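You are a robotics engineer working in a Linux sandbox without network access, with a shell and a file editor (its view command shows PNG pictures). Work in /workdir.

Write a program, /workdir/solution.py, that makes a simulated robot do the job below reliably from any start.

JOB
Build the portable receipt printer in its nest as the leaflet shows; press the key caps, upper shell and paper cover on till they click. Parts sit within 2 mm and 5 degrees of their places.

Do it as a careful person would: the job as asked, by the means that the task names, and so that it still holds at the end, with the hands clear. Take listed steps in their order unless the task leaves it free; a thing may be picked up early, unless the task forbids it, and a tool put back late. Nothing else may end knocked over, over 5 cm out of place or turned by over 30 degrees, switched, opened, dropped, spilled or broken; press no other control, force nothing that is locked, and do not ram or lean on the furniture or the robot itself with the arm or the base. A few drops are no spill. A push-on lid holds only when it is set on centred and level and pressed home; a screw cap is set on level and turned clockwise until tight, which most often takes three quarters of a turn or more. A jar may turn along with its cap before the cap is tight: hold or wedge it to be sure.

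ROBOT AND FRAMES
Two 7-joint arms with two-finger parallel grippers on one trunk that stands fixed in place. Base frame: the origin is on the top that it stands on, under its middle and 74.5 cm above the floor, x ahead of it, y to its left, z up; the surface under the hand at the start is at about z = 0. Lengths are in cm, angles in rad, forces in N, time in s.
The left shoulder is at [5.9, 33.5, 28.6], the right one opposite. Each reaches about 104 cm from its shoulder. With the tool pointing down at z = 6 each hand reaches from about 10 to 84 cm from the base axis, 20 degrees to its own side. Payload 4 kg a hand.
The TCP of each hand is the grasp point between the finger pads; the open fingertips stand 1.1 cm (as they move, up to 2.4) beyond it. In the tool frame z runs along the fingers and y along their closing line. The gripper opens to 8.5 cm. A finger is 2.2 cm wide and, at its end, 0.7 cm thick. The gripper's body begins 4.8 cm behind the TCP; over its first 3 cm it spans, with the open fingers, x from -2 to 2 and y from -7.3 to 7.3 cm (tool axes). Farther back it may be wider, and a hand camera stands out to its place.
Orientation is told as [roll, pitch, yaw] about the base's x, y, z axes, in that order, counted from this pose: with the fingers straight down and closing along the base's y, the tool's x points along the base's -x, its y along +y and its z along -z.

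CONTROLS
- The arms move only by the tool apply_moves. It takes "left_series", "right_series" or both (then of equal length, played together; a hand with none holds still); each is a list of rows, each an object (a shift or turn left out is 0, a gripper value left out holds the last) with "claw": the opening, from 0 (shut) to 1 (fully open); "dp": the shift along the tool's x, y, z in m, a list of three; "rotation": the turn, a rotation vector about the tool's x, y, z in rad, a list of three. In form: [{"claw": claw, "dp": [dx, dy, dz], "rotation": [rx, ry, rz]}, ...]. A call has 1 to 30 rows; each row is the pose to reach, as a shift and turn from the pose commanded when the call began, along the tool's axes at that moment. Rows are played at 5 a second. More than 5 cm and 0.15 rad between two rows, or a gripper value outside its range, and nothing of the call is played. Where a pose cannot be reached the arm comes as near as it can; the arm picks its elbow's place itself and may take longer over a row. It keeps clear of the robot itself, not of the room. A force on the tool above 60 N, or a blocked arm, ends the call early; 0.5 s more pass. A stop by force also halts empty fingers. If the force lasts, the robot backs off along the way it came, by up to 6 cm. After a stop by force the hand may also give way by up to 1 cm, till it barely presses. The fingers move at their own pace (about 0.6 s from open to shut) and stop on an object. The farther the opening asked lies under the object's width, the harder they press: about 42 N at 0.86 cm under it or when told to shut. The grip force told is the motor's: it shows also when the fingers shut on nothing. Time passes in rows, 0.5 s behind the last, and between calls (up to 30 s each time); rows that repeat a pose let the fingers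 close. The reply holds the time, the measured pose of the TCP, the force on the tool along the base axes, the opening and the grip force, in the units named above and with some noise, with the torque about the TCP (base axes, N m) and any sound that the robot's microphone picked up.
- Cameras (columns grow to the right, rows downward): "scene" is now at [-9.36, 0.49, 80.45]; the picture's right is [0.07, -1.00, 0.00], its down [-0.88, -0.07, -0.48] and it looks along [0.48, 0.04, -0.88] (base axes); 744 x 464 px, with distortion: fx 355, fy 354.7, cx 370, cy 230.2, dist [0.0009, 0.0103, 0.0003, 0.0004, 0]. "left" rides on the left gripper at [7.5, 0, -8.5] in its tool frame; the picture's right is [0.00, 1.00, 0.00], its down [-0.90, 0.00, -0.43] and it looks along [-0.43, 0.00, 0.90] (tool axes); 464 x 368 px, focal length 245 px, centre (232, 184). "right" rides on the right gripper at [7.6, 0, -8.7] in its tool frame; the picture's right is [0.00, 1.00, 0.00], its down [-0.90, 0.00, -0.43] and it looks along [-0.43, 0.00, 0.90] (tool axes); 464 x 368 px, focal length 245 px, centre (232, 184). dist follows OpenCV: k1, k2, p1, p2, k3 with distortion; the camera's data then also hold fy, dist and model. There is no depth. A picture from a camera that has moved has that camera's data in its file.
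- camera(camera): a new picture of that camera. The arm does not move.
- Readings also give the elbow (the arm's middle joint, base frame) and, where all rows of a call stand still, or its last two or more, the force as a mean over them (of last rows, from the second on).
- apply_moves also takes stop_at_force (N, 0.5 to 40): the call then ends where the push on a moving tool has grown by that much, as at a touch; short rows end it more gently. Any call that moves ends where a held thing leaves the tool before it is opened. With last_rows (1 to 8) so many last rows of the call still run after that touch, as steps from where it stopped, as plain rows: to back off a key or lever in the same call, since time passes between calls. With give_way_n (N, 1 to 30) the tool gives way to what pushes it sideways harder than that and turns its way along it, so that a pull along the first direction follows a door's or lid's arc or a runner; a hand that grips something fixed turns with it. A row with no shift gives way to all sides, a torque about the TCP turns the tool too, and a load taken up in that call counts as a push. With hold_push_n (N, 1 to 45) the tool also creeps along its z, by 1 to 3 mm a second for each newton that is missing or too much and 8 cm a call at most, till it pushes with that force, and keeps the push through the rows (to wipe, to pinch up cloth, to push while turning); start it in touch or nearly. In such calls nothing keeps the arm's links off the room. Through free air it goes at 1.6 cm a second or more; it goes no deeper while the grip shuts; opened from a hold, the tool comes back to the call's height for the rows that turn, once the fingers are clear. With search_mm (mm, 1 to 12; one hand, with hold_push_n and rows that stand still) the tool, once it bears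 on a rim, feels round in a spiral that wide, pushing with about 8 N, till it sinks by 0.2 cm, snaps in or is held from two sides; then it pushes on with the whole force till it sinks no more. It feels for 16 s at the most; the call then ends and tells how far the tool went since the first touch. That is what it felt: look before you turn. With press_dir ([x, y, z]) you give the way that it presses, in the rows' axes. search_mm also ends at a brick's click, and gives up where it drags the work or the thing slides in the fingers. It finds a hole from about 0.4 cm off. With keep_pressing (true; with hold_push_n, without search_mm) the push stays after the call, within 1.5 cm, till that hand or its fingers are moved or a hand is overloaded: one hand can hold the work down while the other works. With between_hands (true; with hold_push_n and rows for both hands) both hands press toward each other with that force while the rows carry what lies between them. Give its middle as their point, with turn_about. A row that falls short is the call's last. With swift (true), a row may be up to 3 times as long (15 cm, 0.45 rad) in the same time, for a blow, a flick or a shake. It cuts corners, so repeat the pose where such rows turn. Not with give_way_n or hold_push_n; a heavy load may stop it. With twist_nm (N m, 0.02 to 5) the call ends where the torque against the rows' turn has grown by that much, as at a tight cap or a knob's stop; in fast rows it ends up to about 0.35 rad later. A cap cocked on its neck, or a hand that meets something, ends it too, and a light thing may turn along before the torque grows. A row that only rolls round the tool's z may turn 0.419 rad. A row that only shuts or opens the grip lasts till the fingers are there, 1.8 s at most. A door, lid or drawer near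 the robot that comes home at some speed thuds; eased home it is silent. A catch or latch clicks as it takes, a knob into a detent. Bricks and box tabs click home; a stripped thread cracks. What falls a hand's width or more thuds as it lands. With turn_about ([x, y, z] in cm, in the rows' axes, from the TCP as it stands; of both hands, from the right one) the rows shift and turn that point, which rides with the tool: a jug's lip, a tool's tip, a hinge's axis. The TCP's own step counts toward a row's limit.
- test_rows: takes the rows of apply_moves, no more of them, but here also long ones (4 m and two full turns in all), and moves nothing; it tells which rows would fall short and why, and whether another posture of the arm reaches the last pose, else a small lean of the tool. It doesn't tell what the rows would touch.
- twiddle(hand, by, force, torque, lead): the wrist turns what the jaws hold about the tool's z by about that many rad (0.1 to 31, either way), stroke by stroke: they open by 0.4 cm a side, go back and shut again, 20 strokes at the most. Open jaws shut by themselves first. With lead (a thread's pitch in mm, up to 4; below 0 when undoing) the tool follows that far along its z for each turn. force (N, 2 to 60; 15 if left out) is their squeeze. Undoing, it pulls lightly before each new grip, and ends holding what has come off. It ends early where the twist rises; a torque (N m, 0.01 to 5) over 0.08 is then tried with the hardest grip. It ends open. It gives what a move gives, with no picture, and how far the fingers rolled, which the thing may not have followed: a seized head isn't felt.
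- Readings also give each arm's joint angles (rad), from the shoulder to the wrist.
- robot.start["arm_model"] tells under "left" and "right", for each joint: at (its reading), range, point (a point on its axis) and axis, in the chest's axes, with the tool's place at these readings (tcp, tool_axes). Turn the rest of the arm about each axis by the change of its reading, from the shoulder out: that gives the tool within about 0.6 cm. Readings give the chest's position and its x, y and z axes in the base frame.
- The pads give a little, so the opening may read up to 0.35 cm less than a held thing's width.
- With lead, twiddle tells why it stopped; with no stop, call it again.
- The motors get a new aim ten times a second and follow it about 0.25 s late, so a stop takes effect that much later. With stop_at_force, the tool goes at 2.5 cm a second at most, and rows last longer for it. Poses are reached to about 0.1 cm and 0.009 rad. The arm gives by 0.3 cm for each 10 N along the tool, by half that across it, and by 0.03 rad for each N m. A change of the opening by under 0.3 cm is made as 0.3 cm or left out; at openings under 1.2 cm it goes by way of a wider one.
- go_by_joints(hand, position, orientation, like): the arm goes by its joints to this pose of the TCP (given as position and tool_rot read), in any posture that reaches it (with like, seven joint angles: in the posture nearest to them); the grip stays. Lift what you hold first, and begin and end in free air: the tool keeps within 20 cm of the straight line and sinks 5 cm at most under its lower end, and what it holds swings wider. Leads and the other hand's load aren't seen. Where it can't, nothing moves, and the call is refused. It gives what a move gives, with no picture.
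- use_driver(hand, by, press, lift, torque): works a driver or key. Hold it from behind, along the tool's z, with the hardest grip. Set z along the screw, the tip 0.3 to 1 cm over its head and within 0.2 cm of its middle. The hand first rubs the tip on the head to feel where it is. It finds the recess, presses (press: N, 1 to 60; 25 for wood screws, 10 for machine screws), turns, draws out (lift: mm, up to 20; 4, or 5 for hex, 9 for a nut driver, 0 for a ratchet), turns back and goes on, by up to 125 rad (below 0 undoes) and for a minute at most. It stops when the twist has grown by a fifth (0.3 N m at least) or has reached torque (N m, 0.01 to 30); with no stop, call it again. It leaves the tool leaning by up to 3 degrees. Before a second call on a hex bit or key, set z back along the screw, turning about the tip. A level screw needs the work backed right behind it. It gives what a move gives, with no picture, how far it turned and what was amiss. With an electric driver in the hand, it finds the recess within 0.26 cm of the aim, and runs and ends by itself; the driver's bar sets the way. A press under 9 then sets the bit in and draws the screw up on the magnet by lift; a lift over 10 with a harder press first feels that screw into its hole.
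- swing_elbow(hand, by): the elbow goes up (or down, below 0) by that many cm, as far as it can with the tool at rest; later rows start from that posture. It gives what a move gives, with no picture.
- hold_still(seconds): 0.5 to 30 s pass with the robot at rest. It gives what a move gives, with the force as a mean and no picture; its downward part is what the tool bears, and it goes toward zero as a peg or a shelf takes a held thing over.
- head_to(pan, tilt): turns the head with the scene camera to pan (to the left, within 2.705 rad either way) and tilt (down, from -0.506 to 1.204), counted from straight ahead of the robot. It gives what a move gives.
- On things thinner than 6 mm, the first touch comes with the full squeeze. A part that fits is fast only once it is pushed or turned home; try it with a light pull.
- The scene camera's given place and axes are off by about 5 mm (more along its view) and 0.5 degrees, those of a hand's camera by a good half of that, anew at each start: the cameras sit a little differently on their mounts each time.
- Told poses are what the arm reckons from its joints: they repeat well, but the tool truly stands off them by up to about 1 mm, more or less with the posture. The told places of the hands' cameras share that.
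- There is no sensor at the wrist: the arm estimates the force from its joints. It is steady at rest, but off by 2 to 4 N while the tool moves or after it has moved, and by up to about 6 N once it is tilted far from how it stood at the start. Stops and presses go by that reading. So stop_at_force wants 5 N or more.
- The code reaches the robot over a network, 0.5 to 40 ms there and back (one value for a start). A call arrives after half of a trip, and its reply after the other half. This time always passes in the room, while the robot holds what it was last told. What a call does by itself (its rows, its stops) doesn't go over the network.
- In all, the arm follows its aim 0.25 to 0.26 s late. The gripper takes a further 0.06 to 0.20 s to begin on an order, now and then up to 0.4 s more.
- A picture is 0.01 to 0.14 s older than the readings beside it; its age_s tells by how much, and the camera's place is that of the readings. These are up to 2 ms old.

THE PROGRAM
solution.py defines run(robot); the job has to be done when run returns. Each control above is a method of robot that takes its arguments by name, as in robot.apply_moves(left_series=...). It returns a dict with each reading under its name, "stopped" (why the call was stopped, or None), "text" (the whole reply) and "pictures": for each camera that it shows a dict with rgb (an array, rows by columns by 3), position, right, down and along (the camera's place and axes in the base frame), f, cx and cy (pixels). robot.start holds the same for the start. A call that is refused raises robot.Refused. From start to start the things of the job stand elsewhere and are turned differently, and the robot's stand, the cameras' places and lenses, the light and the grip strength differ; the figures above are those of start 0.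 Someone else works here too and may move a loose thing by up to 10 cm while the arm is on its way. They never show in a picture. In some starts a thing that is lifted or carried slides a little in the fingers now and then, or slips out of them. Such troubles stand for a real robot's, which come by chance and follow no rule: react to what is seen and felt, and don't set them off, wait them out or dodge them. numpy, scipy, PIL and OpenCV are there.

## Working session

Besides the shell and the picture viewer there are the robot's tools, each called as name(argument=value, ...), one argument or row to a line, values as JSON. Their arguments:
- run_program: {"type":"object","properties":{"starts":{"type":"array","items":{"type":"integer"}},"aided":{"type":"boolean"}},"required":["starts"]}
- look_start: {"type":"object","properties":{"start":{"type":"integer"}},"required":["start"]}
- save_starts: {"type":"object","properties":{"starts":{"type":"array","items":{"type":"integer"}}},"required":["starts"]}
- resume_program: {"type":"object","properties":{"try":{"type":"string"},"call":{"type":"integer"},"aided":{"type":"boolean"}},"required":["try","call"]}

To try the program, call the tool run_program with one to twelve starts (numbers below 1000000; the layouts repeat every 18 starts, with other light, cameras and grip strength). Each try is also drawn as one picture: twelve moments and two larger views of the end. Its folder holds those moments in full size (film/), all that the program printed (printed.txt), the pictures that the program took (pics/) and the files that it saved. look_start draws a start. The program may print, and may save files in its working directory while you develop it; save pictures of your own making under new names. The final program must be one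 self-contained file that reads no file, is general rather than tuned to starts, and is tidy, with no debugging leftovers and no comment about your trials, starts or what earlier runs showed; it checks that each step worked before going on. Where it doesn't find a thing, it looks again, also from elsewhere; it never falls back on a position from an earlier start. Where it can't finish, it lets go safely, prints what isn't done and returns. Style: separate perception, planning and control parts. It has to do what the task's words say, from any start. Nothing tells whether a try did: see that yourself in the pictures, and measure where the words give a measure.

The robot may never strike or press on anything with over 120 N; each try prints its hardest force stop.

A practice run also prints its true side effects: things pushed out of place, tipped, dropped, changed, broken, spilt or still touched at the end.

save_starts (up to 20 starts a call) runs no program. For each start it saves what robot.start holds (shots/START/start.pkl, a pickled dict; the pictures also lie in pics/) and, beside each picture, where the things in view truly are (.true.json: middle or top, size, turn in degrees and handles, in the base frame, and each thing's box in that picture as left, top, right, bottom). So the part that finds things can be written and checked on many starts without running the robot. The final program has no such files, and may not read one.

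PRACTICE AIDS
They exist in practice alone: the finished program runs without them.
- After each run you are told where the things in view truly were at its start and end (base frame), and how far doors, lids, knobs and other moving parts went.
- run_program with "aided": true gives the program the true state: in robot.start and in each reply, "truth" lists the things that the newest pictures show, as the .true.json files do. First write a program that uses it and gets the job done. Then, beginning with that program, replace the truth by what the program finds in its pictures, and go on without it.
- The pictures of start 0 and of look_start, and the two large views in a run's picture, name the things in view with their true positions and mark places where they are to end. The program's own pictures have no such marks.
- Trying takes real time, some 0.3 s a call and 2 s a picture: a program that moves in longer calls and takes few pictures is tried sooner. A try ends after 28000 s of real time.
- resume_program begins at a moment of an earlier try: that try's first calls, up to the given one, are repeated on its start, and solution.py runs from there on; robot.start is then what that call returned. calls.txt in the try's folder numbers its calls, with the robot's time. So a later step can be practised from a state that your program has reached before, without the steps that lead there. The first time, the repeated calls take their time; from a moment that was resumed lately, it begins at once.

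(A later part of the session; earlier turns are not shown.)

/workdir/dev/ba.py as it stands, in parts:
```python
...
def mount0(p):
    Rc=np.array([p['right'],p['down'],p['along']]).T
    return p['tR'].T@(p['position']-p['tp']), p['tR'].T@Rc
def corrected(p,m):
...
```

View /tmp/m0.png

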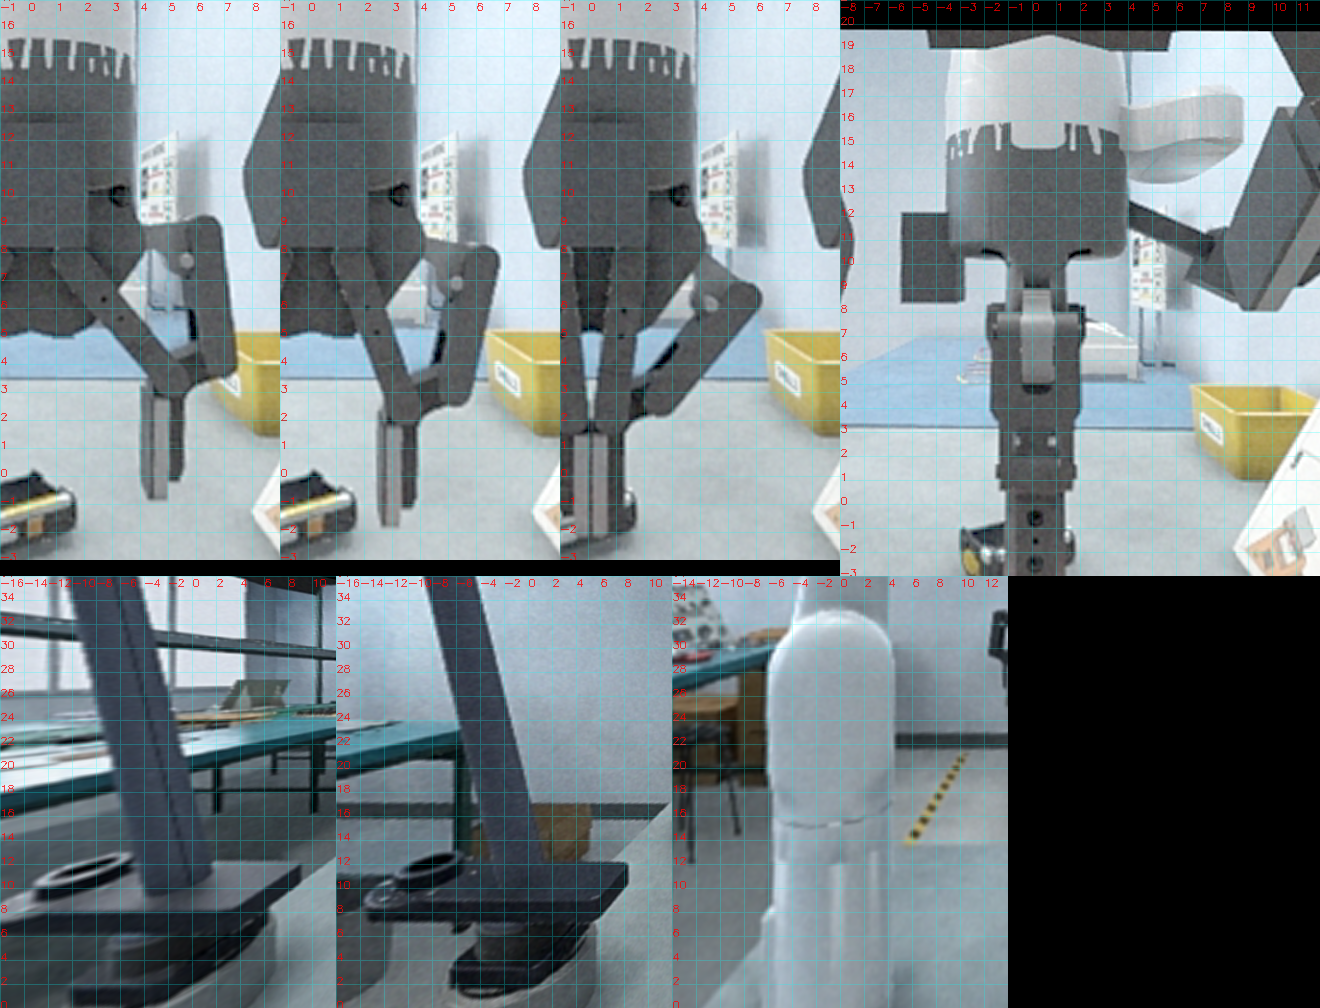

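```bash
mkdir -p /workdir/src; cd /workdir; cat > src/a_head.py <<'EOF'
"""Builds the portable receipt printer in its nest, in the order of the leaflet.

Lengths are in cm, angles in rad, forces in N. A pose is a 4 x 4 matrix in the base frame.
The file has five parts: models of the things, perception, planning, control, and the job.
"""
from collections import namedtuple
from itertools import product

import cv2
import numpy as np
from scipy.spatial.transform import Rotation

PI = np.pi
SIDES = ("left", "right")
FINGERS_DOWN = np.diag([-1.0, 1.0, -1.0, 1.0])
CORNERS = np.array(list(product((-1, 1), repeat=3)), float)


class Trouble(Exception):
    """A step did not work."""


def pose_at(x=0.0, y=0.0, z=0.0, yaw=0.0, pitch=0.0, roll=0.0):
    pose = np.eye(4)
    pose[:3, :3] = Rotation.from_euler("xyz", [roll, pitch, yaw]).as_matrix()
    pose[:3, 3] = x, y, z
    return pose


def shifted(pose, shift):
    out = pose.copy()
    out[:3, 3] += shift
    return out


def raised(pose, height):
    return shifted(pose, [0.0, 0.0, height])


def twisted(pose, twist):
    """The pose after a shift and a turn (a rotation vector) along its own axes."""
    step = np.eye(4)
    step[:3, :3] = Rotation.from_rotvec(twist[3:]).as_matrix()
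    step[:3, 3] = twist[:3]
    return pose @ step


def inverse(pose):
    return np.linalg.inv(pose)


def twist_between(a, b):
    step = inverse(a) @ b
    return np.r_[step[:3, 3], Rotation.from_matrix(step[:3, :3]).as_rotvec()]


def placed(pose, points):
    return np.asarray(points, float) @ pose[:3, :3].T + pose[:3, 3]


def heading(pose):
    return np.arctan2(pose[1, 0], pose[0, 0])


def wrapped(angle):
    return (angle + PI) % (2 * PI) - PI


def unit(v):
    return v / np.maximum(np.linalg.norm(v, axis=-1, keepdims=True), 1e-9)

EOF
cat > src/b_model.py <<'EOF'

# ======================================================================== models of the things

# Colours are given as multiples of the bench top's colour in the same picture.
BENCH = (1.0, 1.0, 1.0)
BROWN = (1.1, 0.68, 0.38)
YELLOW = (1.6, 1.25, 0.35)
STEEL = (1.4, 1.3, 1.33)
WHITE = (1.6, 1.45, 1.42)
PAPER = (1.45, 1.3, 1.25)
GREY = (0.58, 0.53, 0.56)
BLACK = (0.3, 0.27, 0.3)
SHADE = (0.45, 0.38, 0.36)
ORANGE = (1.62, 0.72, 0.36)
BLUE = (0.4, 0.8, 1.3)
PCB = (0.4, 0.72, 0.42)
GREEN = (0.35, 0.88, 0.42)
RED = (1.4, 0.38, 0.38)
GLASS = (0.33, 0.38, 0.42)
SMOKE = (0.64, 0.61, 0.64)

# A solid is a box, or a cylinder along one of its axes. Its edges are traced in pictures if `traced`.
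Solid = namedtuple("Solid", "centre half colour axis fillet traced")
# A grip: its place on the part, the fingertips' height, the closing line's direction, the width held.
# Only with a `fitting` grip is there room for the fingers where the part goes.
Grip = namedtuple("Grip", "x y tip direction width fitting")
# Where a part goes: on which host, at which pose there, how far above that it first meets its guides,
# and, for a part that clicks, where on it to press.
Seat = namedtuple("Seat", "host pose lead press")


def box(x, y, hx, hy, z0, z1, colour, fillet=0.0, traced=True, axis=-1):
    return Solid((x, y, (z0 + z1) / 2), (hx, hy, (z1 - z0) / 2), colour, axis, fillet, traced)


def post(x, y, r, z0, z1, colour, traced=True):
    return box(x, y, r, r, z0, z1, colour, traced=traced, axis=2)


def mirrored(solids, axes=(0,)):
    for axis in axes:
        flip = np.where(np.arange(3) == axis, -1, 1)
        solids = solids + [s._replace(centre=tuple(flip * s.centre)) for s in solids]
    return solids


def tray(x, y, hx, hy, wall, z0, z1, colour, traced=True):
    return ([box(x + s * (hx - wall / 2), y, wall / 2, hy, z0, z1, colour, traced=traced) for s in (-1, 1)]
            + [box(x, y + s * (hy - wall / 2), hx, wall / 2, z0, z1, colour, traced=traced) for s in (-1, 1)])


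class Shape:
    """A thing made of solids, in a frame whose origin lies under its middle."""

    def __init__(self, solids, fold=1, grips=(), seat=None, rests=(0.0,), lean=0.0, clear=False):
        self.solids, self.grips, self.seat = solids, grips, seat
        self.fold = fold        # how many turns about z look alike; 0 for a round thing
        self.rests = rests      # the heights at which it may lie
        self.lean = lean        # how far it leans about its x axis as it stands
        self.clear = clear
        self.centres = np.array([s.centre for s in solids], float)
        self.halves = np.array([s.half for s in solids], float)
        self.colours = np.array([s.colour for s in solids], float)
        self.round = np.array([[s.axis >= 0 and k != s.axis for k in range(3)] for s in solids])
        low, high = (self.centres - self.halves).min(0), (self.centres + self.halves).max(0)
        self.middle, self.half, self.top = (low + high) / 2, (high - low) / 2, high[2]
        self.radius = float(np.hypot(*self.half[:2]))

    def lying(self, x, y, yaw, z=None):
        return pose_at(x, y, self.rests[0] if z is None else z, yaw, roll=self.lean)


def across(width, tip, direction, fitting=True, slides=(0.0,), x=0.0, y=0.0):
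    """Grips across a part, set off sideways by each of the slides."""
    return [Grip(x - s * np.sin(direction), y + s * np.cos(direction), tip, direction, width, fitting) for s in slides]


def key_cap(colour, x):
    grips = [g for tip in (0.55, 0.8) for k in range(12) for g in across(1.3, tip, k * PI / 12, slides=(0, 0.5, -0.5))]
    return Shape([post(0, 0, 0.64, 0, 1.25, colour)], fold=0, grips=grips,
                 seat=Seat("board", pose_at(x, -1.5, 0.6), 0.55, (0, 0, 1.25)))


def parts_bin(colour):
    return Shape([box(0, 0, 8.0, 5.75, 0, 0.4, tuple(0.7 * c for c in colour), traced=False)]
                 + tray(0, 0, 8.5, 6.25, 0.6, 0, 7.5, colour), fold=2)


SHAPES = {
    "leaflet": Shape(
        [box(0, 14.85, 21, 14.85, 0, 0.3, PAPER), box(0, 27.6, 18.5, 0.9, 0.3, 0.31, (0.8, 0.72, 0.7), traced=False)]
        + [box(x, y, 2.2, 2.2, 0.3, 0.31, (1.0, 0.8, 0.7), traced=False)
           for x, y in [*product((-15, -5, 5, 15), (21, 12.8)), (-15, 4), (-2.5, 4.8), (12.5, 4.6)]], lean=1.1),
    "yellow bin": parts_bin((1.35, 1.0, 0.25)),
    "black bin": parts_bin((0.36, 0.34, 0.36)),
    "nest": Shape(
        [box(0, 0, 6.3, 8.9, 0, 0.8, BROWN, fillet=0.08), box(0, -8.29, 1.82, 0.41, 0.8, 0.81, YELLOW)]
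        + mirrored([box(4.98, 6.7, 0.27, 1.6, 0.8, 1.7, BROWN, traced=False), box(3.6, 8.1, 1.0, 0.27, 0.8, 1.7, BROWN, traced=False),
                    box(4.6, 6.7, 0.12, 1.6, 0.8, 1.4, BROWN, traced=False), box(3.6, 7.7, 1.0, 0.12, 0.8, 1.4, BROWN, traced=False),
                    post(5.6, 2.5, 0.4, 0.8, 1.1, STEEL)], (0, 1))),
    "upper shell": Shape(
        [box(0, 0, 4.4, 7.5, 0, 1.8, ORANGE, fillet=0.3), box(0, -1.0, 1.77, 1.07, 1.8, 1.81, SHADE),
         box(0, 4.62, 3.0, 2.08, 1.8, 1.81, SHADE, traced=False), box(0, 1.66, 3.03, 0.2, 1.8, 2.0, STEEL)]
        + mirrored([post(2.18, -3.57, 0.7, 1.8, 1.81, SHADE)]) + tray(0, 4.62, 3.22, 2.3, 0.22, 1.8, 2.55, ORANGE, traced=False),
        grips=across(6.44, 1.92, 0, y=3.5) + across(4.6, 2.08, PI / 2, y=4.62),
        seat=Seat("lower shell", pose_at(z=1.8), 1.7, (0, 0.75, 1.8))),
    "lower shell": Shape(
        [box(0, 0, 4.3, 7.4, 0, 0.24, GREY, traced=False)] + tray(0, 0, 4.4, 7.5, 0.24, 0, 1.8, GREY)
        + mirrored([post(3.0, -4.66, 0.3, 0.24, 2.3, GREY), post(3.0, 0.45, 0.3, 0.24, 2.3, GREY),
                    box(2.55, -4.28, 0.95, 0.08, 0.24, 1.0, GREY), box(2.55, -0.12, 0.95, 0.08, 0.24, 1.0, GREY),
                    box(3.58, -0.75, 0.08, 0.65, 0.24, 1.0, GREY), box(3.58, -3.65, 0.08, 0.65, 0.24, 1.0, GREY),
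                    box(2.65, 1.12, 1.1, 0.1, 0.24, 1.9, GREY), box(3.92, 4.3, 0.24, 1.2, 0.24, 1.3, GREY, traced=False),
                    box(0.86, -6.0, 0.08, 1.26, 0.24, 0.7, GREY)])
        + [box(0, -4.8, 0.9, 0.08, 0.24, 0.7, GREY), box(0, -7.25, 0.4, 0.02, 0.42, 1.22, BENCH, axis=1, traced=False)],
        grips=(across(0.24, 1.12, 0, x=4.28, y=-2.1) + across(0.24, 1.12, 0, x=-4.28, y=-2.1)
               + across(0.24, 0.7, PI / 2, y=7.38)),
        seat=Seat("nest", pose_at(z=0.8), 1.0, None)),
    "board": Shape(
        [box(0, 0, 3.8, 3.0, 0, 0.16, PCB), post(0, -1.6, 0.7, 0.16, 0.9, BLACK), post(2.2, -1.5, 0.7, 0.16, 0.17, RED)]
        + tray(0, 1.1, 1.97, 1.26, 0.2, 0.16, 0.66, PAPER)
        + mirrored([box(2.85, 0.86, 0.455, 0.455, 0.16, 0.28, BLACK), box(2.2, -1.5, 0.385, 0.385, 0.16, 0.54, STEEL),
                    post(2.2, -1.5, 0.16, 0.54, 1.1, SHADE, traced=False)]),
        rests=(1.4, 0.0), grips=across(7.6, -0.35, 0, slides=(0, 1.2, -1.2)) + across(6.0, -0.35, PI / 2, False),
        seat=Seat("lower shell", pose_at(0, -2.1, 2.3), 0.55, None)),
    "battery": Shape(
        [box(0, 0, 3.35, 1.85, 0, 1.9, BLUE, fillet=0.3), box(0, 0, 2.1, 1.05, 1.9, 1.91, WHITE)], fold=2,
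        grips=across(3.7, 1.15, PI / 2, slides=(0, 0.4, -0.4)) + across(6.7, 0.8, 0, False),
        seat=Seat("lower shell", pose_at(0, -2.2, 0.24), 0.85, None)),
    "roll": Shape(
        [box(0, 0, 2.85, 1.5, 0, 3.0, WHITE, axis=0)], fold=2,
        grips=across(5.7, 2.3, 0) + across(3.0, 1.0, PI / 2, False, slides=(0, 1.2, -1.2)),
        seat=Seat("upper shell", pose_at(0, 4.62, -1.2), 3.85, None)),
    "printer module": Shape(
        [box(0, 0, 3.05, 2.6, 0, 0.5, BLACK, traced=False), box(0, -2.55, 3.05, 0.1, 0, 2.6, BLACK, traced=False),
         box(0, 2.1, 3.05, 0.7, 0, 2.9, BLACK, traced=False), box(0, 2.55, 2.83, 0.24, 2.9, 3.16, STEEL),
         box(0, 2.55, 2.0, 0.24, 3.16, 3.17, YELLOW), box(0, 2.02, 2.62, 0.17, 2.9, 2.95, (0.9, 0.95, 0.9), traced=False)]
        + mirrored([box(3.19, 0.07, 0.11, 2.73, 0, 3.1, BLACK, traced=False), box(2.965, 2.01, 0.115, 0.685, 2.9, 3.16, STEEL),
                    box(3.4, 0, 0.15, 2.4, 0.8, 2.3, BLACK, traced=False)]),
        grips=across(6.6, 2.35, 0, slides=(0.6, 0)) + across(5.5, 1.8, PI / 2, False),
        seat=Seat("lower shell", pose_at(0, 4.15, 0.24, PI), 1.75, None)),
    "cradle": Shape([box(0, 0, 2.5, 2.0, 0, 0.6, BROWN)] + mirrored([box(0, 1.0, 2.0, 0.2, 0.6, 1.1, BROWN, traced=False)], (1,)),
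                    fold=2),
    "cover": Shape(
        [box(0, 0, 3.5, 2.6, 0, 1.2, SMOKE, fillet=0.1)], fold=2, clear=True,
        grips=across(7.0, 0.4, 0) + across(5.2, 0.4, PI / 2, slides=(0, 1, -1)),
        seat=Seat("upper shell", pose_at(0, 4.62, 1.8), 0.85, (0, 0, 1.2))),
    "red cap": key_cap(RED, 2.2),
    "green cap": key_cap(GREEN, -2.2),
    "display": Shape(
        [box(0, 0, 1.68, 0.98, 0, 1.2, (1.3, 1.22, 1.2)), box(0, 0, 1.5, 0.81, 1.2, 1.21, GLASS)], fold=2,
        grips=across(3.4, 0.6, 0) + across(2.0, 0.3, PI / 2, False, slides=(0, 0.8, -0.8)),
        seat=Seat("board", pose_at(0, 1.1, 0.16), 0.55, None)),
    "jack": Shape(
        [box(-0.15, 0, 0.95, 0.62, 0, 1.1, (0.42, 0.38, 0.42), fillet=0.08), box(-0.7, 0, 0.12, 0.66, 0, 1.13, STEEL),
         box(0.18, 0, 0.21, 0.11, 1.1, 1.14, STEEL), box(0.95, 0, 0.15, 0.4, 0.15, 0.95, STEEL, axis=0, traced=False)],
        grips=across(1.3, 0.55, PI / 2, x=-0.45) + across(2.2, 0.3, 0, False),
        seat=Seat("lower shell", pose_at(0, -6.05, 0.24, -PI / 2), 0.55, None)),
    "board rest": Shape([box(0, 0, 3.0, 2.2, 0, 1.4, BROWN)], fold=2),
}
STEPS = ("lower shell", "jack", "battery", "printer module", "board", "red cap", "green cap", "display",
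         "upper shell", "roll", "cover")

FULL_OPENING = 8.5


def fingertip(opening):
    """How far the fingertips stand beyond the TCP."""
    return float(np.interp(opening, [0, 2.1, 4.3, 5.5, 6.8, 7.6, 8.5], [2.39, 2.4, 2.21, 2.01, 1.72, 1.46, 1.1]))


def hand_boxes(opening):
    """Centres and half sizes of boxes round the fingers (the first eight), gripper and cameras, in the tool frame."""
    w, t = opening / 2, fingertip(opening)
    finger = [(-1.1, 1.1, w, w + 0.72, t - 3.8, t), (-1.1, 1.1, w + 0.7, w + 1.28, t - 3.8, t - 0.55),
              (-1.9, 1.9, w - 0.1, w + 3.1, t - 6.0, t - 3.6), (-2.0, 2.0, 0.0, 6.4 + 0.22 * w, -9.2, -4.8)]
    spans = finger + [(a, b, -d, -c, e, f) for a, b, c, d, e, f in finger]
    spans += [(-5.8, 3.8, -2.2, 2.2, -12.2, -8.2), (3.8, 10.5, -2.3, 2.3, -13.0, -8.0), (3.8, 8.8, -4.6, 4.6, -17.6, -13.2)]
    spans = np.array(spans).reshape(-1, 3, 2)
    return spans.mean(2), (spans[..., 1] - spans[..., 0]) / 2

EOF
cat > src/c_see.py <<'EOF'

# ======================================================================== perception

class View:
    """A picture with its camera. `hidden` marks the pixels that the robot itself covers."""

    def __init__(self, picture, camera=None):
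        self.rgb = picture["rgb"].astype(np.float32)
        self.camera = told_camera(picture) if camera is None else camera
        self.focal = np.array([picture["f"], picture.get("fy", picture["f"])], float)
        self.centre = np.array([picture["cx"], picture["cy"]], float)
        if "dist" in picture:
            matrix = np.array([[self.focal[0], 0, self.centre[0]], [0, self.focal[1], self.centre[1]], [0, 0, 1]])
            self.rgb = cv2.undistort(self.rgb, matrix, np.array(picture["dist"], float))
        self.hidden = (self.rgb.max(2) == 0).astype(np.uint8)
        self.balanced = self.rgb / 128

    @property
    def eye(self):
        return self.camera[:3, 3]

    def depth(self, points):
        return (points - self.eye) @ self.camera[:3, 2]

    def project(self, points):
        local = (points - self.eye) @ self.camera[:3, :3]
        return local[..., :2] / np.maximum(local[..., 2:], 0.1) * self.focal + self.centre

    def rays(self, pixels):
        flat = (pixels - self.centre) / self.focal
        return np.concatenate([flat, np.ones_like(flat[..., :1])], -1) @ self.camera[:3, :3].T

    def on_level(self, pixels, z):
        rays = self.rays(np.asarray(pixels, float))
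        return self.eye + rays * (z - self.eye[2]) / np.minimum(rays[..., 2:], -0.05)

    def shows(self, pixels):
        return sample(1 - self.hidden, pixels, cv2.INTER_NEAREST, cv2.BORDER_CONSTANT) > 0

    def hide_hull(self, points):
        points = points[self.depth(points) > 1.0]
        if len(points) > 2:
            cv2.fillConvexPoly(self.hidden, cv2.convexHull(np.round(self.project(points)).astype(np.int32)), 1)

    def hide_hand(self, tool, opening, count=None):
        for centre, half in list(zip(*hand_boxes(opening)))[:count]:
            self.hide_hull(placed(tool, centre + CORNERS * (half + 0.04)))

    def hide_spheres(self, spheres):
        for sphere, depth, pixel in zip(spheres, self.depth(spheres[:, :3]), self.project(spheres[:, :3])):
            if depth > sphere[3]:
                stretch = np.linalg.norm(sphere[:3] - self.eye) / depth
                cv2.circle(self.hidden, tuple(int(v) for v in pixel), int(sphere[3] * stretch * self.focal[0] / depth), 1, -1)

    def balance(self, middle, reach):
        """Expresses the colours as multiples of the bench top's, which prevails within `reach` of `middle`."""
        pixels = pixel_grid(0, self.rgb.shape[1], 0, self.rgb.shape[0], 4)
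        near = np.linalg.norm(self.on_level(pixels, 0)[:, :2] - middle[:2], axis=1) < reach
        pixels = pixels[self.shows(pixels) & (near | (near.sum() < 200))]
        logs = np.log(sample(cv2.blur(self.rgb, (3, 3)), pixels) + 4)
        plain = (np.ptp(logs, axis=1) < 0.4) & (logs.mean(1) > np.percentile(logs.mean(1), 90) - 0.7)
        level = np.median(logs[plain] if plain.any() else logs, axis=0)
        for _ in range(4):
            weight = likeness(tone(np.exp(logs - level)), tone(np.ones(3)), 0.5)
            level = weight @ logs / weight.sum()
        self.balanced = self.rgb / np.exp(level).astype(np.float32)


def told_camera(picture):
    camera = np.eye(4)
    camera[:3, :3] = Rotation.from_matrix(np.array([picture[k] for k in ("right", "down", "along")]).T).as_matrix()
    camera[:3, 3] = picture["position"]
    return camera


def pixel_grid(u0, u1, v0, v1, step):
    return np.stack(np.meshgrid(np.arange(u0, u1, step), np.arange(v0, v1, step)), -1).reshape(-1, 2).astype(float)


def sample(image, pixels, how=cv2.INTER_LINEAR, border=cv2.BORDER_REPLICATE):
    flat = np.clip(pixels, -1e4, 1e4).astype(np.float32).reshape(-1, 2)
    rows = np.concatenate([flat, np.zeros((1024 - len(flat) % 1024, 2), np.float32)]).reshape(-1, 1024, 2)
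    values = cv2.remap(image, rows, None, how, borderMode=border)
    return values.reshape(-1, *image.shape[2:])[:len(flat)].reshape(pixels.shape[:-1] + image.shape[2:])


def tone(colours):
    """Brightness and two hue measures, scaled so that 1 is a clear difference."""
    r, g, b = np.moveaxis(np.log(np.maximum(colours, 0) + 0.12), -1, 0)
    return np.stack([(r + g + b) / 3 / 0.22, (r - g) / 0.17, ((r + g) / 2 - b) / 0.17], -1).astype(np.float32)


def likeness(a, b, width=1.0):
    return 1 / (1 + ((a - b) ** 2).sum(-1) / (2 * width ** 2)) ** 2


def first_hit(centres, halves, rounds, origin, rays):
    """For each ray: the distance to the first solid that it meets, that solid, and the normal there."""
    start = (origin - centres) / halves
    step = np.where(np.abs(rays) < 1e-9, 1e-9, rays)[:, None] / halves
    near, far = (-np.sign(step) - start) / step, (np.sign(step) - start) / step
    a, b, c = (step ** 2 * rounds).sum(-1) + 1e-12, (start * step * rounds).sum(-1), (start ** 2 * rounds).sum(-1) - 1
    root = np.sqrt(np.maximum(b * b - a * c, 0))
    near = np.where(rounds, ((-b - root) / a)[..., None], near)
    far = np.where(rounds, ((-b + root) / a)[..., None], far)
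    distance = np.where((near.max(-1) < far.min(-1)) & (near.max(-1) > 0), near.max(-1), np.inf)
    solid = len(centres) - 1 - np.argmin(distance[:, ::-1], 1)
    ray = np.arange(len(rays))
    distance, near = distance[ray, solid], near[ray, solid]
    spot = start[solid] + step[ray, solid] * np.minimum(distance, 1e4)[:, None]
    return distance, solid, unit(spot * (near == near.max(-1, keepdims=True)))


def render(bodies, eye, rays):
    """The colour and the distance that each ray should show, given (shape, pose) pairs on the bench."""
    colour, distance = np.ones((len(rays), 3)), np.full(len(rays), np.inf)
    for shape, pose in sorted(bodies, key=lambda body: body[0].clear):
        offset = placed(pose, shape.middle) - eye
        which = np.flatnonzero(np.linalg.norm(np.cross(unit(rays), offset), axis=1) < np.linalg.norm(shape.half) + 0.1)
        if not len(which):
            continue
        hit, solid, normal = first_hit(shape.centres, shape.halves, shape.round, placed(inverse(pose), eye),
                                       rays[which] @ pose[:3, :3])
        front = hit < distance[which]
        which, paint = which[front], shape.colours[solid[front]]
        if shape.clear:
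            colour[which] = paint * (0.35 + 0.65 * colour[which])
        else:
            upward = normal[front, 2] if shape.lean else normal[front] @ pose[2, :3]
            colour[which] = paint * (0.58 + 0.42 * np.maximum(upward, 0))[:, None]
        distance[which] = hit[front]
    return colour, distance


# ---- rough search: compare the colours that a thing should show with the picture

def picture_of(view, shape, pose, others, count):
    """Points on and just around the thing as this camera sees it, their colours, and which of them are on it."""
    border = np.clip(0.22 * shape.radius, 0.55, 2.0)
    half = shape.half + [border, border, 0.3 * border]
    corners = view.project(placed(pose, shape.middle + CORNERS * half)).clip(-500, 1200)
    (u0, v0), (u1, v1) = corners.min(0), corners.max(0) + 1
    step = np.sqrt((u1 - u0) * (v1 - v0) / count)
    rays = view.rays(pixel_grid(u0, u1, v0, v1, step))
    around, _, _ = first_hit(shape.middle[None], half[None], np.zeros((1, 3), bool), placed(inverse(pose), view.eye),
                             rays @ pose[:3, :3])
    rays, around = rays[np.isfinite(around)], around[np.isfinite(around)]
    colour, distance = render([(shape, pose)], view.eye, rays)
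    on = np.isfinite(distance)
    if others:
        colour, _ = render([(shape, pose), *others], view.eye, rays)
    return view.eye + rays * np.where(on, distance, around)[:, None], colour, on


def match(view, shape, guess, reach, swing, others=(), levels=2):
    """The pose near the guess (within `reach` and `swing`) that looks most like the picture, and its score."""
    pixel = view.depth(placed(guess, shape.middle)) / view.focal[0]
    tones = tone(cv2.GaussianBlur(view.balanced, (0, 0), max(0.3, shape.radius / 25 / max(pixel, 0.03))))
    bench = tone(np.ones(3))
    step, turn = max(reach / 7, shape.radius / 10), PI / 15
    swing = min(swing, PI / shape.fold) if shape.fold else 0.0
    best = (-1.0, guess)
    for _ in range(levels):
        offsets = np.arange(-np.ceil(reach / step), np.ceil(reach / step) + 1) * step
        shifts = np.array([(x, y, 0) for x in offsets for y in offsets])
        base, best = best[1], (-1.0, best[1])
        for yaw in np.arange(-round(swing / turn), round(swing / turn) + 1) * turn:
            pose = shape.lying(*base[:2, 3], heading(base) + yaw, base[2, 3])
            points, colour, on = picture_of(view, shape, pose, others, 600)
            if on.sum() < 5 or on.all():
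                continue
            pixels = view.project(points + shifts[:, None])
            seen, shown = sample(tones, pixels), view.shows(pixels)
            alike = likeness(seen, tone(colour))
            gain = (alike - likeness(seen, bench))[:, on] * shown[:, on]
            inside = gain.sum(1) / np.maximum(shown[:, on].sum(1), 0.75 * on.sum())
            outside = np.where(shown[:, ~on], alike[:, ~on], 0.5).mean(1)
            score = inside * (0.2 + outside)
            if score.max() > best[0]:
                best = (float(score.max()), shifted(pose, shifts[score.argmax()]))
        reach, swing, step, turn = step, min(swing, turn), step / 3, turn / 3
    return best[1], best[0]


def likely_places(view, shape, allowed, count):
    """Points of the bench around which the picture has the thing's colours."""
    scale = max(0.25, shape.radius / 12)
    grid = pixel_grid(-50, 100, -90, 90, scale)
    points = np.c_[grid, np.full(len(grid), placed(shape.lying(0, 0, 0), shape.middle)[2])]
    pixels = view.project(points)
    seen = sample(tone(view.balanced), pixels)
    alike = np.max([likeness(seen, t) for c in np.unique(shape.colours, axis=0) for t in (tone(c), tone(0.7 * c))], axis=0)
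    gain = np.maximum(alike - likeness(seen, tone(np.ones(3))), 0) * (view.shows(pixels) & allowed(points))
    gain = gain.reshape(-1, len(np.arange(-50, 100, scale))).astype(np.float32)
    blur = 0.42 * shape.radius / scale
    blobs = cv2.GaussianBlur(gain, (0, 0), blur) - cv2.GaussianBlur(gain, (0, 0), 2.2 * blur)
    peaks = np.flatnonzero((blobs == cv2.dilate(blobs, np.ones((7, 7), np.uint8))) & (blobs > 0.03))
    return points[peaks[np.argsort(-blobs.ravel()[peaks])][:count]]


def search(view, shape, allowed, count=4):
    """Looks for a thing all over the picture; gives (score, pose) pairs, the best first."""
    finds = []
    for point in likely_places(view, shape, allowed, count):
        guesses = [0.0] if not shape.lean else np.arange(6) * PI / 3
        for yaw in guesses:
            guess = shape.lying(0, 0, yaw)
            guess = shifted(guess, (point - placed(guess, shape.middle)) * [1, 1, 0])
            pose, score = match(view, shape, guess, 0.5 * shape.radius, PI / len(guesses), levels=1)
            finds.append((score, pose))
    finds = sorted(finds, key=lambda find: -find[0])[:2]
    finds = [match(view, shape, pose, 0.12 * shape.radius, 0.22)[::-1] for _, pose in finds]
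    return sorted(finds, key=lambda find: -find[0])


# ---- fine fit: move the model till its edges lie on those in the picture

def edge_pieces(shape, eye):
    """Short runs of five points along the shape's edges, seen from `eye` in its own frame, with each run's inset."""
    runs, insets = [], []
    along = np.linspace(0.1, 0.9, 5)
    length = max(0.9, shape.radius / 8)

    def line(a, b, trim, inset=0.0):
        span = np.linalg.norm(b - a) - 2 * trim
        count = max(1, round(span / length))
        for k in range(count if span > 0.15 else 0):
            runs.append(a + np.outer(trim + span * (k + along) / count, unit(b - a)))
            insets.append(inset * np.ones(3))

    for solid in (s for s in shape.solids if s.traced):
        centre, half, axes = np.array(solid.centre), np.array(solid.half), np.eye(3)
        if solid.axis < 0:
            for k, side, end in product((0, 1), (-1, 1), (1, -1) if half[2] > 0.1 and centre[2] > half[2] + 0.1 else (1,)):
                out, up = side * axes[1 - k], end * axes[2]
                middle = centre + (out + up) * half
                normal = unit(np.cross(axes[k], middle - eye))
                normal *= np.sign(normal @ (out + up))
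                outline = min(normal @ out, normal @ up) > 0
                if outline or solid.fillet < 0.15:
                    inset = solid.fillet * (normal @ (out + up) - 1) * normal if outline else 0.0
                    line(middle - axes[k] * half, middle + axes[k] * half, min(0.55, 0.12 * half[k] + solid.fillet), inset)
        else:
            axis, (a, b) = axes[solid.axis], np.delete(axes, solid.axis, 0)
            radius, count = half @ a, 12 if half @ a > 0.5 else 6
            for end, k in product((1, -1) if half @ axis > 0.1 else (1,), range(count)):
                angle = (k + along) * 2 * PI / count
                runs.append(centre + end * axis * half + radius * (np.outer(np.cos(angle), a) + np.outer(np.sin(angle), b)))
                insets.append(np.zeros(3))
            sight = eye - centre - axis * ((eye - centre) @ axis)
            sine = min(1.0, radius / np.linalg.norm(sight))
            for side in (-1, 1):
                middle = centre + radius * (sine * unit(sight) + side * np.sqrt(1 - sine ** 2) * np.cross(axis, unit(sight)))
                line(middle - axis * half, middle + axis * half, 0.2)
    return np.array(runs), np.array(insets)


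class Edges:
    """How strongly the picture shows each visible edge piece of a thing, at offsets from where it should be."""

    def __init__(self, view, shape, pose, others, span):
        runs, insets = edge_pieces(shape, placed(inverse(pose), view.eye))
        points = placed(pose, runs)
        pixels = view.project(points)
        normals = unit(np.gradient(pixels, axis=1)) @ [[0, 1], [-1, 0]]
        probes = pixels[:, 2, None] + normals[:, 2, None] * np.array([-0.6, 0.6])[:, None]
        colour, distance = render([(shape, pose), *others], view.eye, view.rays(probes.reshape(-1, 2)))
        contrast = colour[1::2] - colour[::2]
        at_edge = np.abs(distance.reshape(-1, 2) - view.depth(points[:, 2])[:, None]).min(1) < 0.02 * view.depth(points[:, 2])
        shown = view.shows(pixels[:, :, None] + normals[:, :, None] * np.array([-2.5, 2.5])[:, None]).all((1, 2))
        keep = at_edge & shown & (np.linalg.norm(contrast, axis=1) > 0.2)
        points, normals = placed(pose, runs - insets[:, None])[keep], normals[keep]
        self.points, self.count = points[:, 2], int(keep.sum())
        self.offsets = np.arange(-span, span + 0.01, 0.25)
        across_edge = np.arange(-span - 1, span + 1.01, 0.25)
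        profiles = sample(view.balanced, view.project(points)[:, :, None] + normals[:, :, None] * across_edge[:, None],
                          cv2.INTER_CUBIC).mean(1)
        self.response = np.einsum("nkc,nc->nk", profiles[:, 8:] - profiles[:, :-8], unit(contrast[keep]))
        # Pixels across the edge for each cm that the piece moves.
        self.slopes = np.stack([((view.project(self.points + 1e-3 * axis) - view.project(self.points)) * normals[:, 2]).sum(1)
                                for axis in np.eye(3)], 1) / 1e-3

    def jacobian(self, frame):
        """Pixels across each edge for a twist of the thing along the axes of `frame`."""
        return np.c_[self.slopes @ frame[:3, :3], np.cross(self.points - frame[:3, 3], self.slopes) @ frame[:3, :3]]

    def support(self, moves):
        """The mean edge strength for each row of offsets."""
        index = np.clip(np.round((moves - self.offsets[0]) * 4).astype(int), 0, len(self.offsets) - 1)
        strength = self.response / np.maximum(self.response.max(1, keepdims=True), 0.12)
        return np.maximum(strength, -0.2)[np.arange(self.count), index].mean(-1)

    def peaks(self):
        """The offset of the edge nearest to each piece, and whether there is one."""
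        r = self.response
        tops = (r[:, 1:-1] >= r[:, :-2]) & (r[:, 1:-1] > r[:, 2:])
        merit = tops * r[:, 1:-1] * np.exp(-0.5 * (self.offsets[1:-1] / (0.6 * self.offsets[-1])) ** 2)
        n, k = np.arange(self.count), merit.argmax(1) + 1
        bend = np.minimum(r[n, k - 1] - 2 * r[n, k] + r[n, k + 1], -1e-6)
        return self.offsets[k] + 0.125 * np.clip((r[n, k - 1] - r[n, k + 1]) / bend, -1, 1), merit.max(1) > 0.04


def robust_step(jacobian, offsets, so_far, sigma):
    """The change that moves the edges by their offsets, ignoring strays, with a prior on the whole change."""
    step = np.zeros(len(sigma))
    for scale in (2.0, 1.2, 0.8, 0.6, 0.5, 0.5):
        weight = 1 / (1 + ((offsets - jacobian @ step) / scale) ** 2) ** 2 / 0.4 ** 2
        step = np.linalg.solve(jacobian.T @ (jacobian * weight[:, None]) + np.diag(sigma ** -2.0),
                               jacobian.T @ (weight * offsets) - so_far / sigma ** 2)
    return step


Fit = namedtuple("Fit", "pose quality count")
ON_BENCH = np.array([0.3, 0.3, 0.02, 0.002, 0.002, 0.04])


def fit(view, shape, guess, others=(), sigma=ON_BENCH, frame=None):
    """Fits a thing's edges. `sigma` tells how far it may be off along the axes of `frame` (else level axes at it)."""
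    frame = pose_at(*placed(guess, shape.middle)) if frame is None else frame
    sigma = sigma * (1 if shape.fold else np.array([1, 1, 1, 1, 1, 1e-3]))
    twist, relative = np.zeros(6), inverse(frame) @ guess
    edges = Edges(view, shape, guess, others, 12)
    if edges.count < 4:
        return Fit(guess, 0.0, edges.count)
    jacobian = edges.jacobian(frame)
    _, sizes, directions = np.linalg.svd(jacobian * sigma / np.sqrt(edges.count), full_matrices=False)
    grids = [np.linspace(-1.6, 1.6, 2 * int(min(10, 3.2 * size)) + 1) * (3.2 * size >= 1) for size in sizes[:3]]
    trials = np.array(list(product(*grids))) @ directions[:3]
    twist = sigma * trials[np.argmax(edges.support(trials * sigma @ jacobian.T) - 0.01 * (trials ** 2).sum(1))]
    for span in (3, 2, 2, 2):
        pose = twisted(frame, twist) @ relative
        edges = Edges(view, shape, pose, others, span)
        if edges.count < 4:
            return Fit(guess, 0.0, edges.count)
        offsets, found = edges.peaks()
        jacobian = edges.jacobian(twisted(frame, twist))
        step = robust_step(jacobian[found], offsets[found], twist, sigma)
        twist = twist + step
    agree = found & (np.abs(offsets - jacobian @ step) < 0.8)
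    return Fit(twisted(frame, twist) @ relative, agree.sum() / (edges.count + 2), edges.count)


def locate(view, shape, guess, reach, swing, others=(), sigma=ON_BENCH):
    """A rough search and then a fit, for each way round and each height that the thing may lie at."""
    pose, score = match(view, shape, guess, reach, swing, others)
    poses = [pose]
    if shape.fold == 1 and swing > PI / 2:
        middle = placed(pose, shape.middle)
        turned = pose_at(*middle, yaw=PI) @ pose_at(*-middle) @ pose
        poses.append(match(view, shape, turned, 0.4, 0.0, others)[0])
    fits = [fit(view, shape, pose, others, sigma) for pose in poses]
    return max(fits, key=lambda f: f.quality), score


def calibrate(views, shape, guess, others):
    """How a hand camera truly sits (a twist from its told pose) and where the thing lies, from several views of it."""
    sigma = np.array([0.4, 0.4, 0.4, 0.01, 0.01, 0.01, 2.0, 2.0, 1e-3, 1e-4, 1e-4, 0.2])
    told = [view.camera for view in views]
    loose = np.array([0.35, 0.35, 0.35, 0.008, 0.008, 0.03])
    seen = [locate(view, shape, guess, 2.0, 0.2, others, loose)[0].pose for view in views]
    state = np.zeros(12)
    for spell in range(4):
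        rows, offsets, count = [], [], 0
        pose = twisted(guess, state[6:])
        for view, camera, own in zip(views, told, seen):
            view.camera = twisted(camera, state[:6])
            edges = Edges(view, shape, pose if spell else own, others, 2.5)
            offset, found = edges.peaks()
            if not spell:
                offset = offset + edges.jacobian(pose) @ twist_between(pose, own)
            rows.append(np.c_[-edges.jacobian(view.camera), edges.jacobian(pose)][found])
            offsets.append(offset[found])
            count += edges.count
        rows, offsets = np.concatenate(rows), np.concatenate(offsets)
        if spell:
            step = robust_step(rows, offsets, state, sigma)
        else:
            step = np.linalg.solve(rows.T @ rows + np.diag(sigma ** -2.0), rows.T @ offsets)
        state = state + step
    return state[:6], Fit(twisted(guess, state[6:]), np.sum(np.abs(offsets - rows @ step) < 0.8) / (count + 2), count)

EOF
cat > dev/lib.py <<'EOF'
import pickle,json,glob,time,sys
for _f in sorted(glob.glob('/workdir/src/[a-e]_*.py')): exec(compile(open(_f).read(),_f,'exec'))
np.set_printoptions(precision=3,suppress=True,linewidth=150)
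NAMES={'grey lower shell':'lower shell','blue battery pack':'battery','charging jack':'jack','yellow-labelled printer module':'printer module','green control board':'board','display module':'display','white paper roll':'roll','green key cap':'green cap','red key cap':'red cap','orange upper shell':'upper shell','smoked paper cover':'cover','leaflet':'leaflet','roll cradle':'cradle','black parts bin':'black bin','yellow parts bin':'yellow bin','board rest':'board rest','nest':'nest'}
def true_pose(t):
    n=NAMES[t['name']]; c=t['centre']; y=np.radians(t['yaw']); sh=SHAPES[n]
    if n=='leaflet': return pose_at(c[0],c[1],0,y)@pose_at(0,-9.5,0,roll=sh.lean)
    return sh.lying(c[0],c[1],y,max(0,round(c[2]-sh.half[2],1)) if n in('board','roll') else 0)
def tool_pose(p,R):
    T=np.eye(4); T[:3,:3]=R; T[:3,3]=p; return T
def draw(view,shape,pose,others=(),half=None,size=400,gamma=0.7):
    c=placed(pose,shape.middle); u,w=view.project(c); half=half or np.linalg.norm(shape.half)*1.25; k=size/(2*half*view.focal[0]/view.depth(c))
    M=np.array([[k,0,size/2-k*u],[0,k,size/2-k*w]])
    im=(255*(view.rgb.clip(0,255)/255.)**gamma).astype(np.uint8); im[...,2]=np.where(view.hidden>0,np.minimum(255,im[...,2].astype(int)+50),im[...,2])
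    im=cv2.warpAffine(im,M,(size,size),flags=cv2.INTER_CUBIC)
    e=Edges(view,shape,pose,others,2)
    if e.count:
        o,f=e.peaks()
        for p,oo,ff in zip(view.project(e.points)@M[:,:2].T+M[:,2],o,f):
            cv2.circle(im,tuple(np.round(p*8).astype(int).tolist()),10,(0,255,0) if ff and abs(oo)<0.8 else (255,0,255),-1,cv2.LINE_AA,3)
    return im
def grid_save(ims,cols,out='/tmp/m0.png'):
    ims=list(ims)+[ims[0]*0]*(-len(ims)%cols)
    cv2.imwrite(out,np.concatenate([np.concatenate(ims[i:i+cols],1) for i in range(0,len(ims),cols)])[...,::-1])
def label(im,t): cv2.putText(im,t,(3,14),0,0.45,(255,255,0),1); return im
EOF
cat > /tmp/t.py <<'EOF'
exec(open('/workdir/dev/lib.py').read())
v=pickle.load(open('/workdir/runs/007_start17/views.pkl','rb'))
mL,mR,PO=pickle.load(open('/workdir/dev/cal17.pkl','rb'))
def mk(p,cal=True):
    cam=told_camera(p); T=tool_pose(p['tp'],p['tR'])
    if cal:
        m=mL if p['side']=='left' else mR
        cam=shifted(twisted(cam,np.r_[0,0,0,m[3:]]),p['tR']@m[:3])
    V=View(p,cam); V.hide_hand(T,p['opening'],8); V.balance(p['tp'],20); return V
ims=[]; last=None
for i,p in enumerate(v):
    n=NAMES[p['name']]; V=mk(p); t=dict(p['T'],name=p['name']); g=true_pose(t); t0=time.time()
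    f,sc=locate(V,SHAPES[n],twisted(g,[0.6,-0.5,0,0,0,0.7]),1.5,PI)
    d=f.pose[:3,3]-g[:3,3]
    print(i,n,'sc %.2f q %.2f n %d'%(sc,f.quality,f.count),d.round(2),'%.1f'%np.degrees(wrapped(heading(f.pose)-heading(g))),'%.1fs'%(time.time()-t0))
    if i in (0,2,7,10,14,15,21,26,28,34,38,43): ims.append(label(draw(V,SHAPES[n],f.pose),str(i)))
grid_save(ims,4)
EOF
python3 /tmp/t.py
```

```text
0 lower shell sc 0.41 q 0.61 n 146 [-0.19 -0.04  0.  ] -179.6 0.9s
1 lower shell sc 0.46 q 0.83 n 159 [-0.14 -0.05  0.02] 0.5 0.8s
2 lower shell sc 0.40 q 0.77 n 136 [-0.19 -0.06  0.03] 0.4 0.8s
3 lower shell sc 0.59 q 0.80 n 145 [-0.17 -0.02  0.03] 0.5 0.9s
4 lower shell sc 0.53 q 0.83 n 141 [-0.16 -0.01  0.04] 0.4 0.8s
5 board sc -0.13 q 0.71 n 131 [-0.23 -0.06  0.05] 0.5 0.7s
6 board sc 0.14 q 0.73 n 125 [-0.21 -0.14  0.07] 0.5 0.7s
7 board sc 0.10 q 0.63 n 118 [-0.31 -0.09  0.05] 0.8 0.7s
8 board sc 0.11 q 0.72 n 127 [-0.22 -0.03  0.08] 0.7 0.7s
9 board sc 0.22 q 0.69 n 120 [-0.14 -0.11  0.06] 0.7 0.7s
10 jack sc 0.13 q 0.75 n 14 [-0.13  0.    0.  ] 2.1 1.0s
11 jack sc 0.32 q 0.81 n 14 [-0.28 -0.03  0.  ] -0.1 1.0s
12 jack sc 0.15 q 0.75 n 14 [-0.22 -0.08  0.  ] 2.4 0.9s
13 jack sc 0.18 q 0.88 n 14 [-0.27 -0.1  -0.  ] -0.9 1.0s
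14 jack sc 0.12 q 0.25 n 14 [-1.02 -0.28 -0.  ] 15.6 0.9s
15 red cap sc 0.15 q 0.79 n 17 [-0.21 -0.07 -0.  ] 40.1 0.1s
16 red cap sc 0.13 q 0.68 n 17 [-0.22 -0.09 -0.  ] 40.1 0.1s
17 red cap sc 0.02 q 0.71 n 12 [-0.17 -0.09  0.  ] 40.1 0.1s
18 red cap sc 0.19 q 0.84 n 17 [-0.24 -0.01 -0.  ] 40.1 0.1s
19 red cap sc 0.23 q 0.74 n 17 [-0.21 -0.06 -0.  ] 40.1 0.1s
20 nest sc 0.27 q 0.63 n 66 [-0.34 -0.07 -0.04] 0.3 0.5s
21 nest sc 0.24 q 0.66 n 72 [-0.41  0.05 -0.  ] 0.4 0.5s
22 nest sc 0.12 q 0.77 n 72 [-0.48 -0.07 -0.01] 0.3 0.5s
23 nest sc 0.31 q 0.54 n 72 [-0.4  -0.21 -0.03] 0.3 0.6s
24 nest sc 0.14 q 0.76 n 82 [-0.41 -0.02 -0.02] 0.3 0.6s
25 printer module sc 0.21 q 0.87 n 44 [-0.23  0.07  0.01] 0.6 0.6s
26 printer module sc 0.21 q 0.59 n 39 [-0.05  0.01  0.  ] 0.7 0.6s
27 printer module sc 0.21 q 0.86 n 40 [-0.19  0.04  0.  ] 0.7 0.6s
28 upper shell sc 0.15 q 0.85 n 73 [0.06 0.01 0.03] -0.2 0.4s
29 upper shell sc 0.12 q 0.98 n 86 [ 0.08 -0.05  0.  ] -0.1 0.5s
30 upper shell sc 0.14 q 0.96 n 72 [ 0.03 -0.02  0.04] -0.0 0.5s
31 upper shell sc 0.23 q 0.96 n 73 [ 0.08 -0.05  0.  ] 0.1 0.4s
32 upper shell sc 0.16 q 0.95 n 79 [ 0.13 -0.02  0.02] -0.2 0.4s
33 cover sc 0.56 q 0.68 n 17 [0.12 0.14 0.01] 0.1 0.3s
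34 cover sc 0.46 q 0.57 n 19 [ 0.2   0.02 -0.  ] 0.6 0.3s
35 cover sc 0.56 q 0.54 n 24 [ 0.14  0.06 -0.01] 0.3 0.3s
36 cover sc 0.40 q 0.24 n 15 [ 2.59 -2.46  0.  ] -40.8 0.3s
37 cover sc 0.64 q 0.57 n 19 [-0.02  0.01 -0.  ] 0.3 0.3s
38 display sc 0.20 q 0.91 n 20 [ 0.05 -0.01 -0.01] -0.5 0.5s
39 display sc 0.08 q 0.23 n 20 [ 1.17 -0.57  0.  ] 61.4 0.5s
40 display sc 0.15 q 0.91 n 20 [ 0.03  0.   -0.  ] 0.3 0.5s
41 display sc 0.10 q 0.14 n 20 [ 2.46  0.25 -0.  ] -62.5 0.5s
42 display sc 0.09 q 0.36 n 20 [-0.05  1.09 -0.  ] 1.1 0.5s
43 roll sc -0.06 q 0.22 n 16 [ 1.72  0.7  -0.  ] 47.7 0.3s
44 roll sc 0.42 q 0.40 n 8 [-0.29 -0.07 -0.  ] -1.2 0.3s
45 roll sc 0.44 q 0.40 n 8 [ 0.06 -0.11  0.  ] 0.4 0.3s
```

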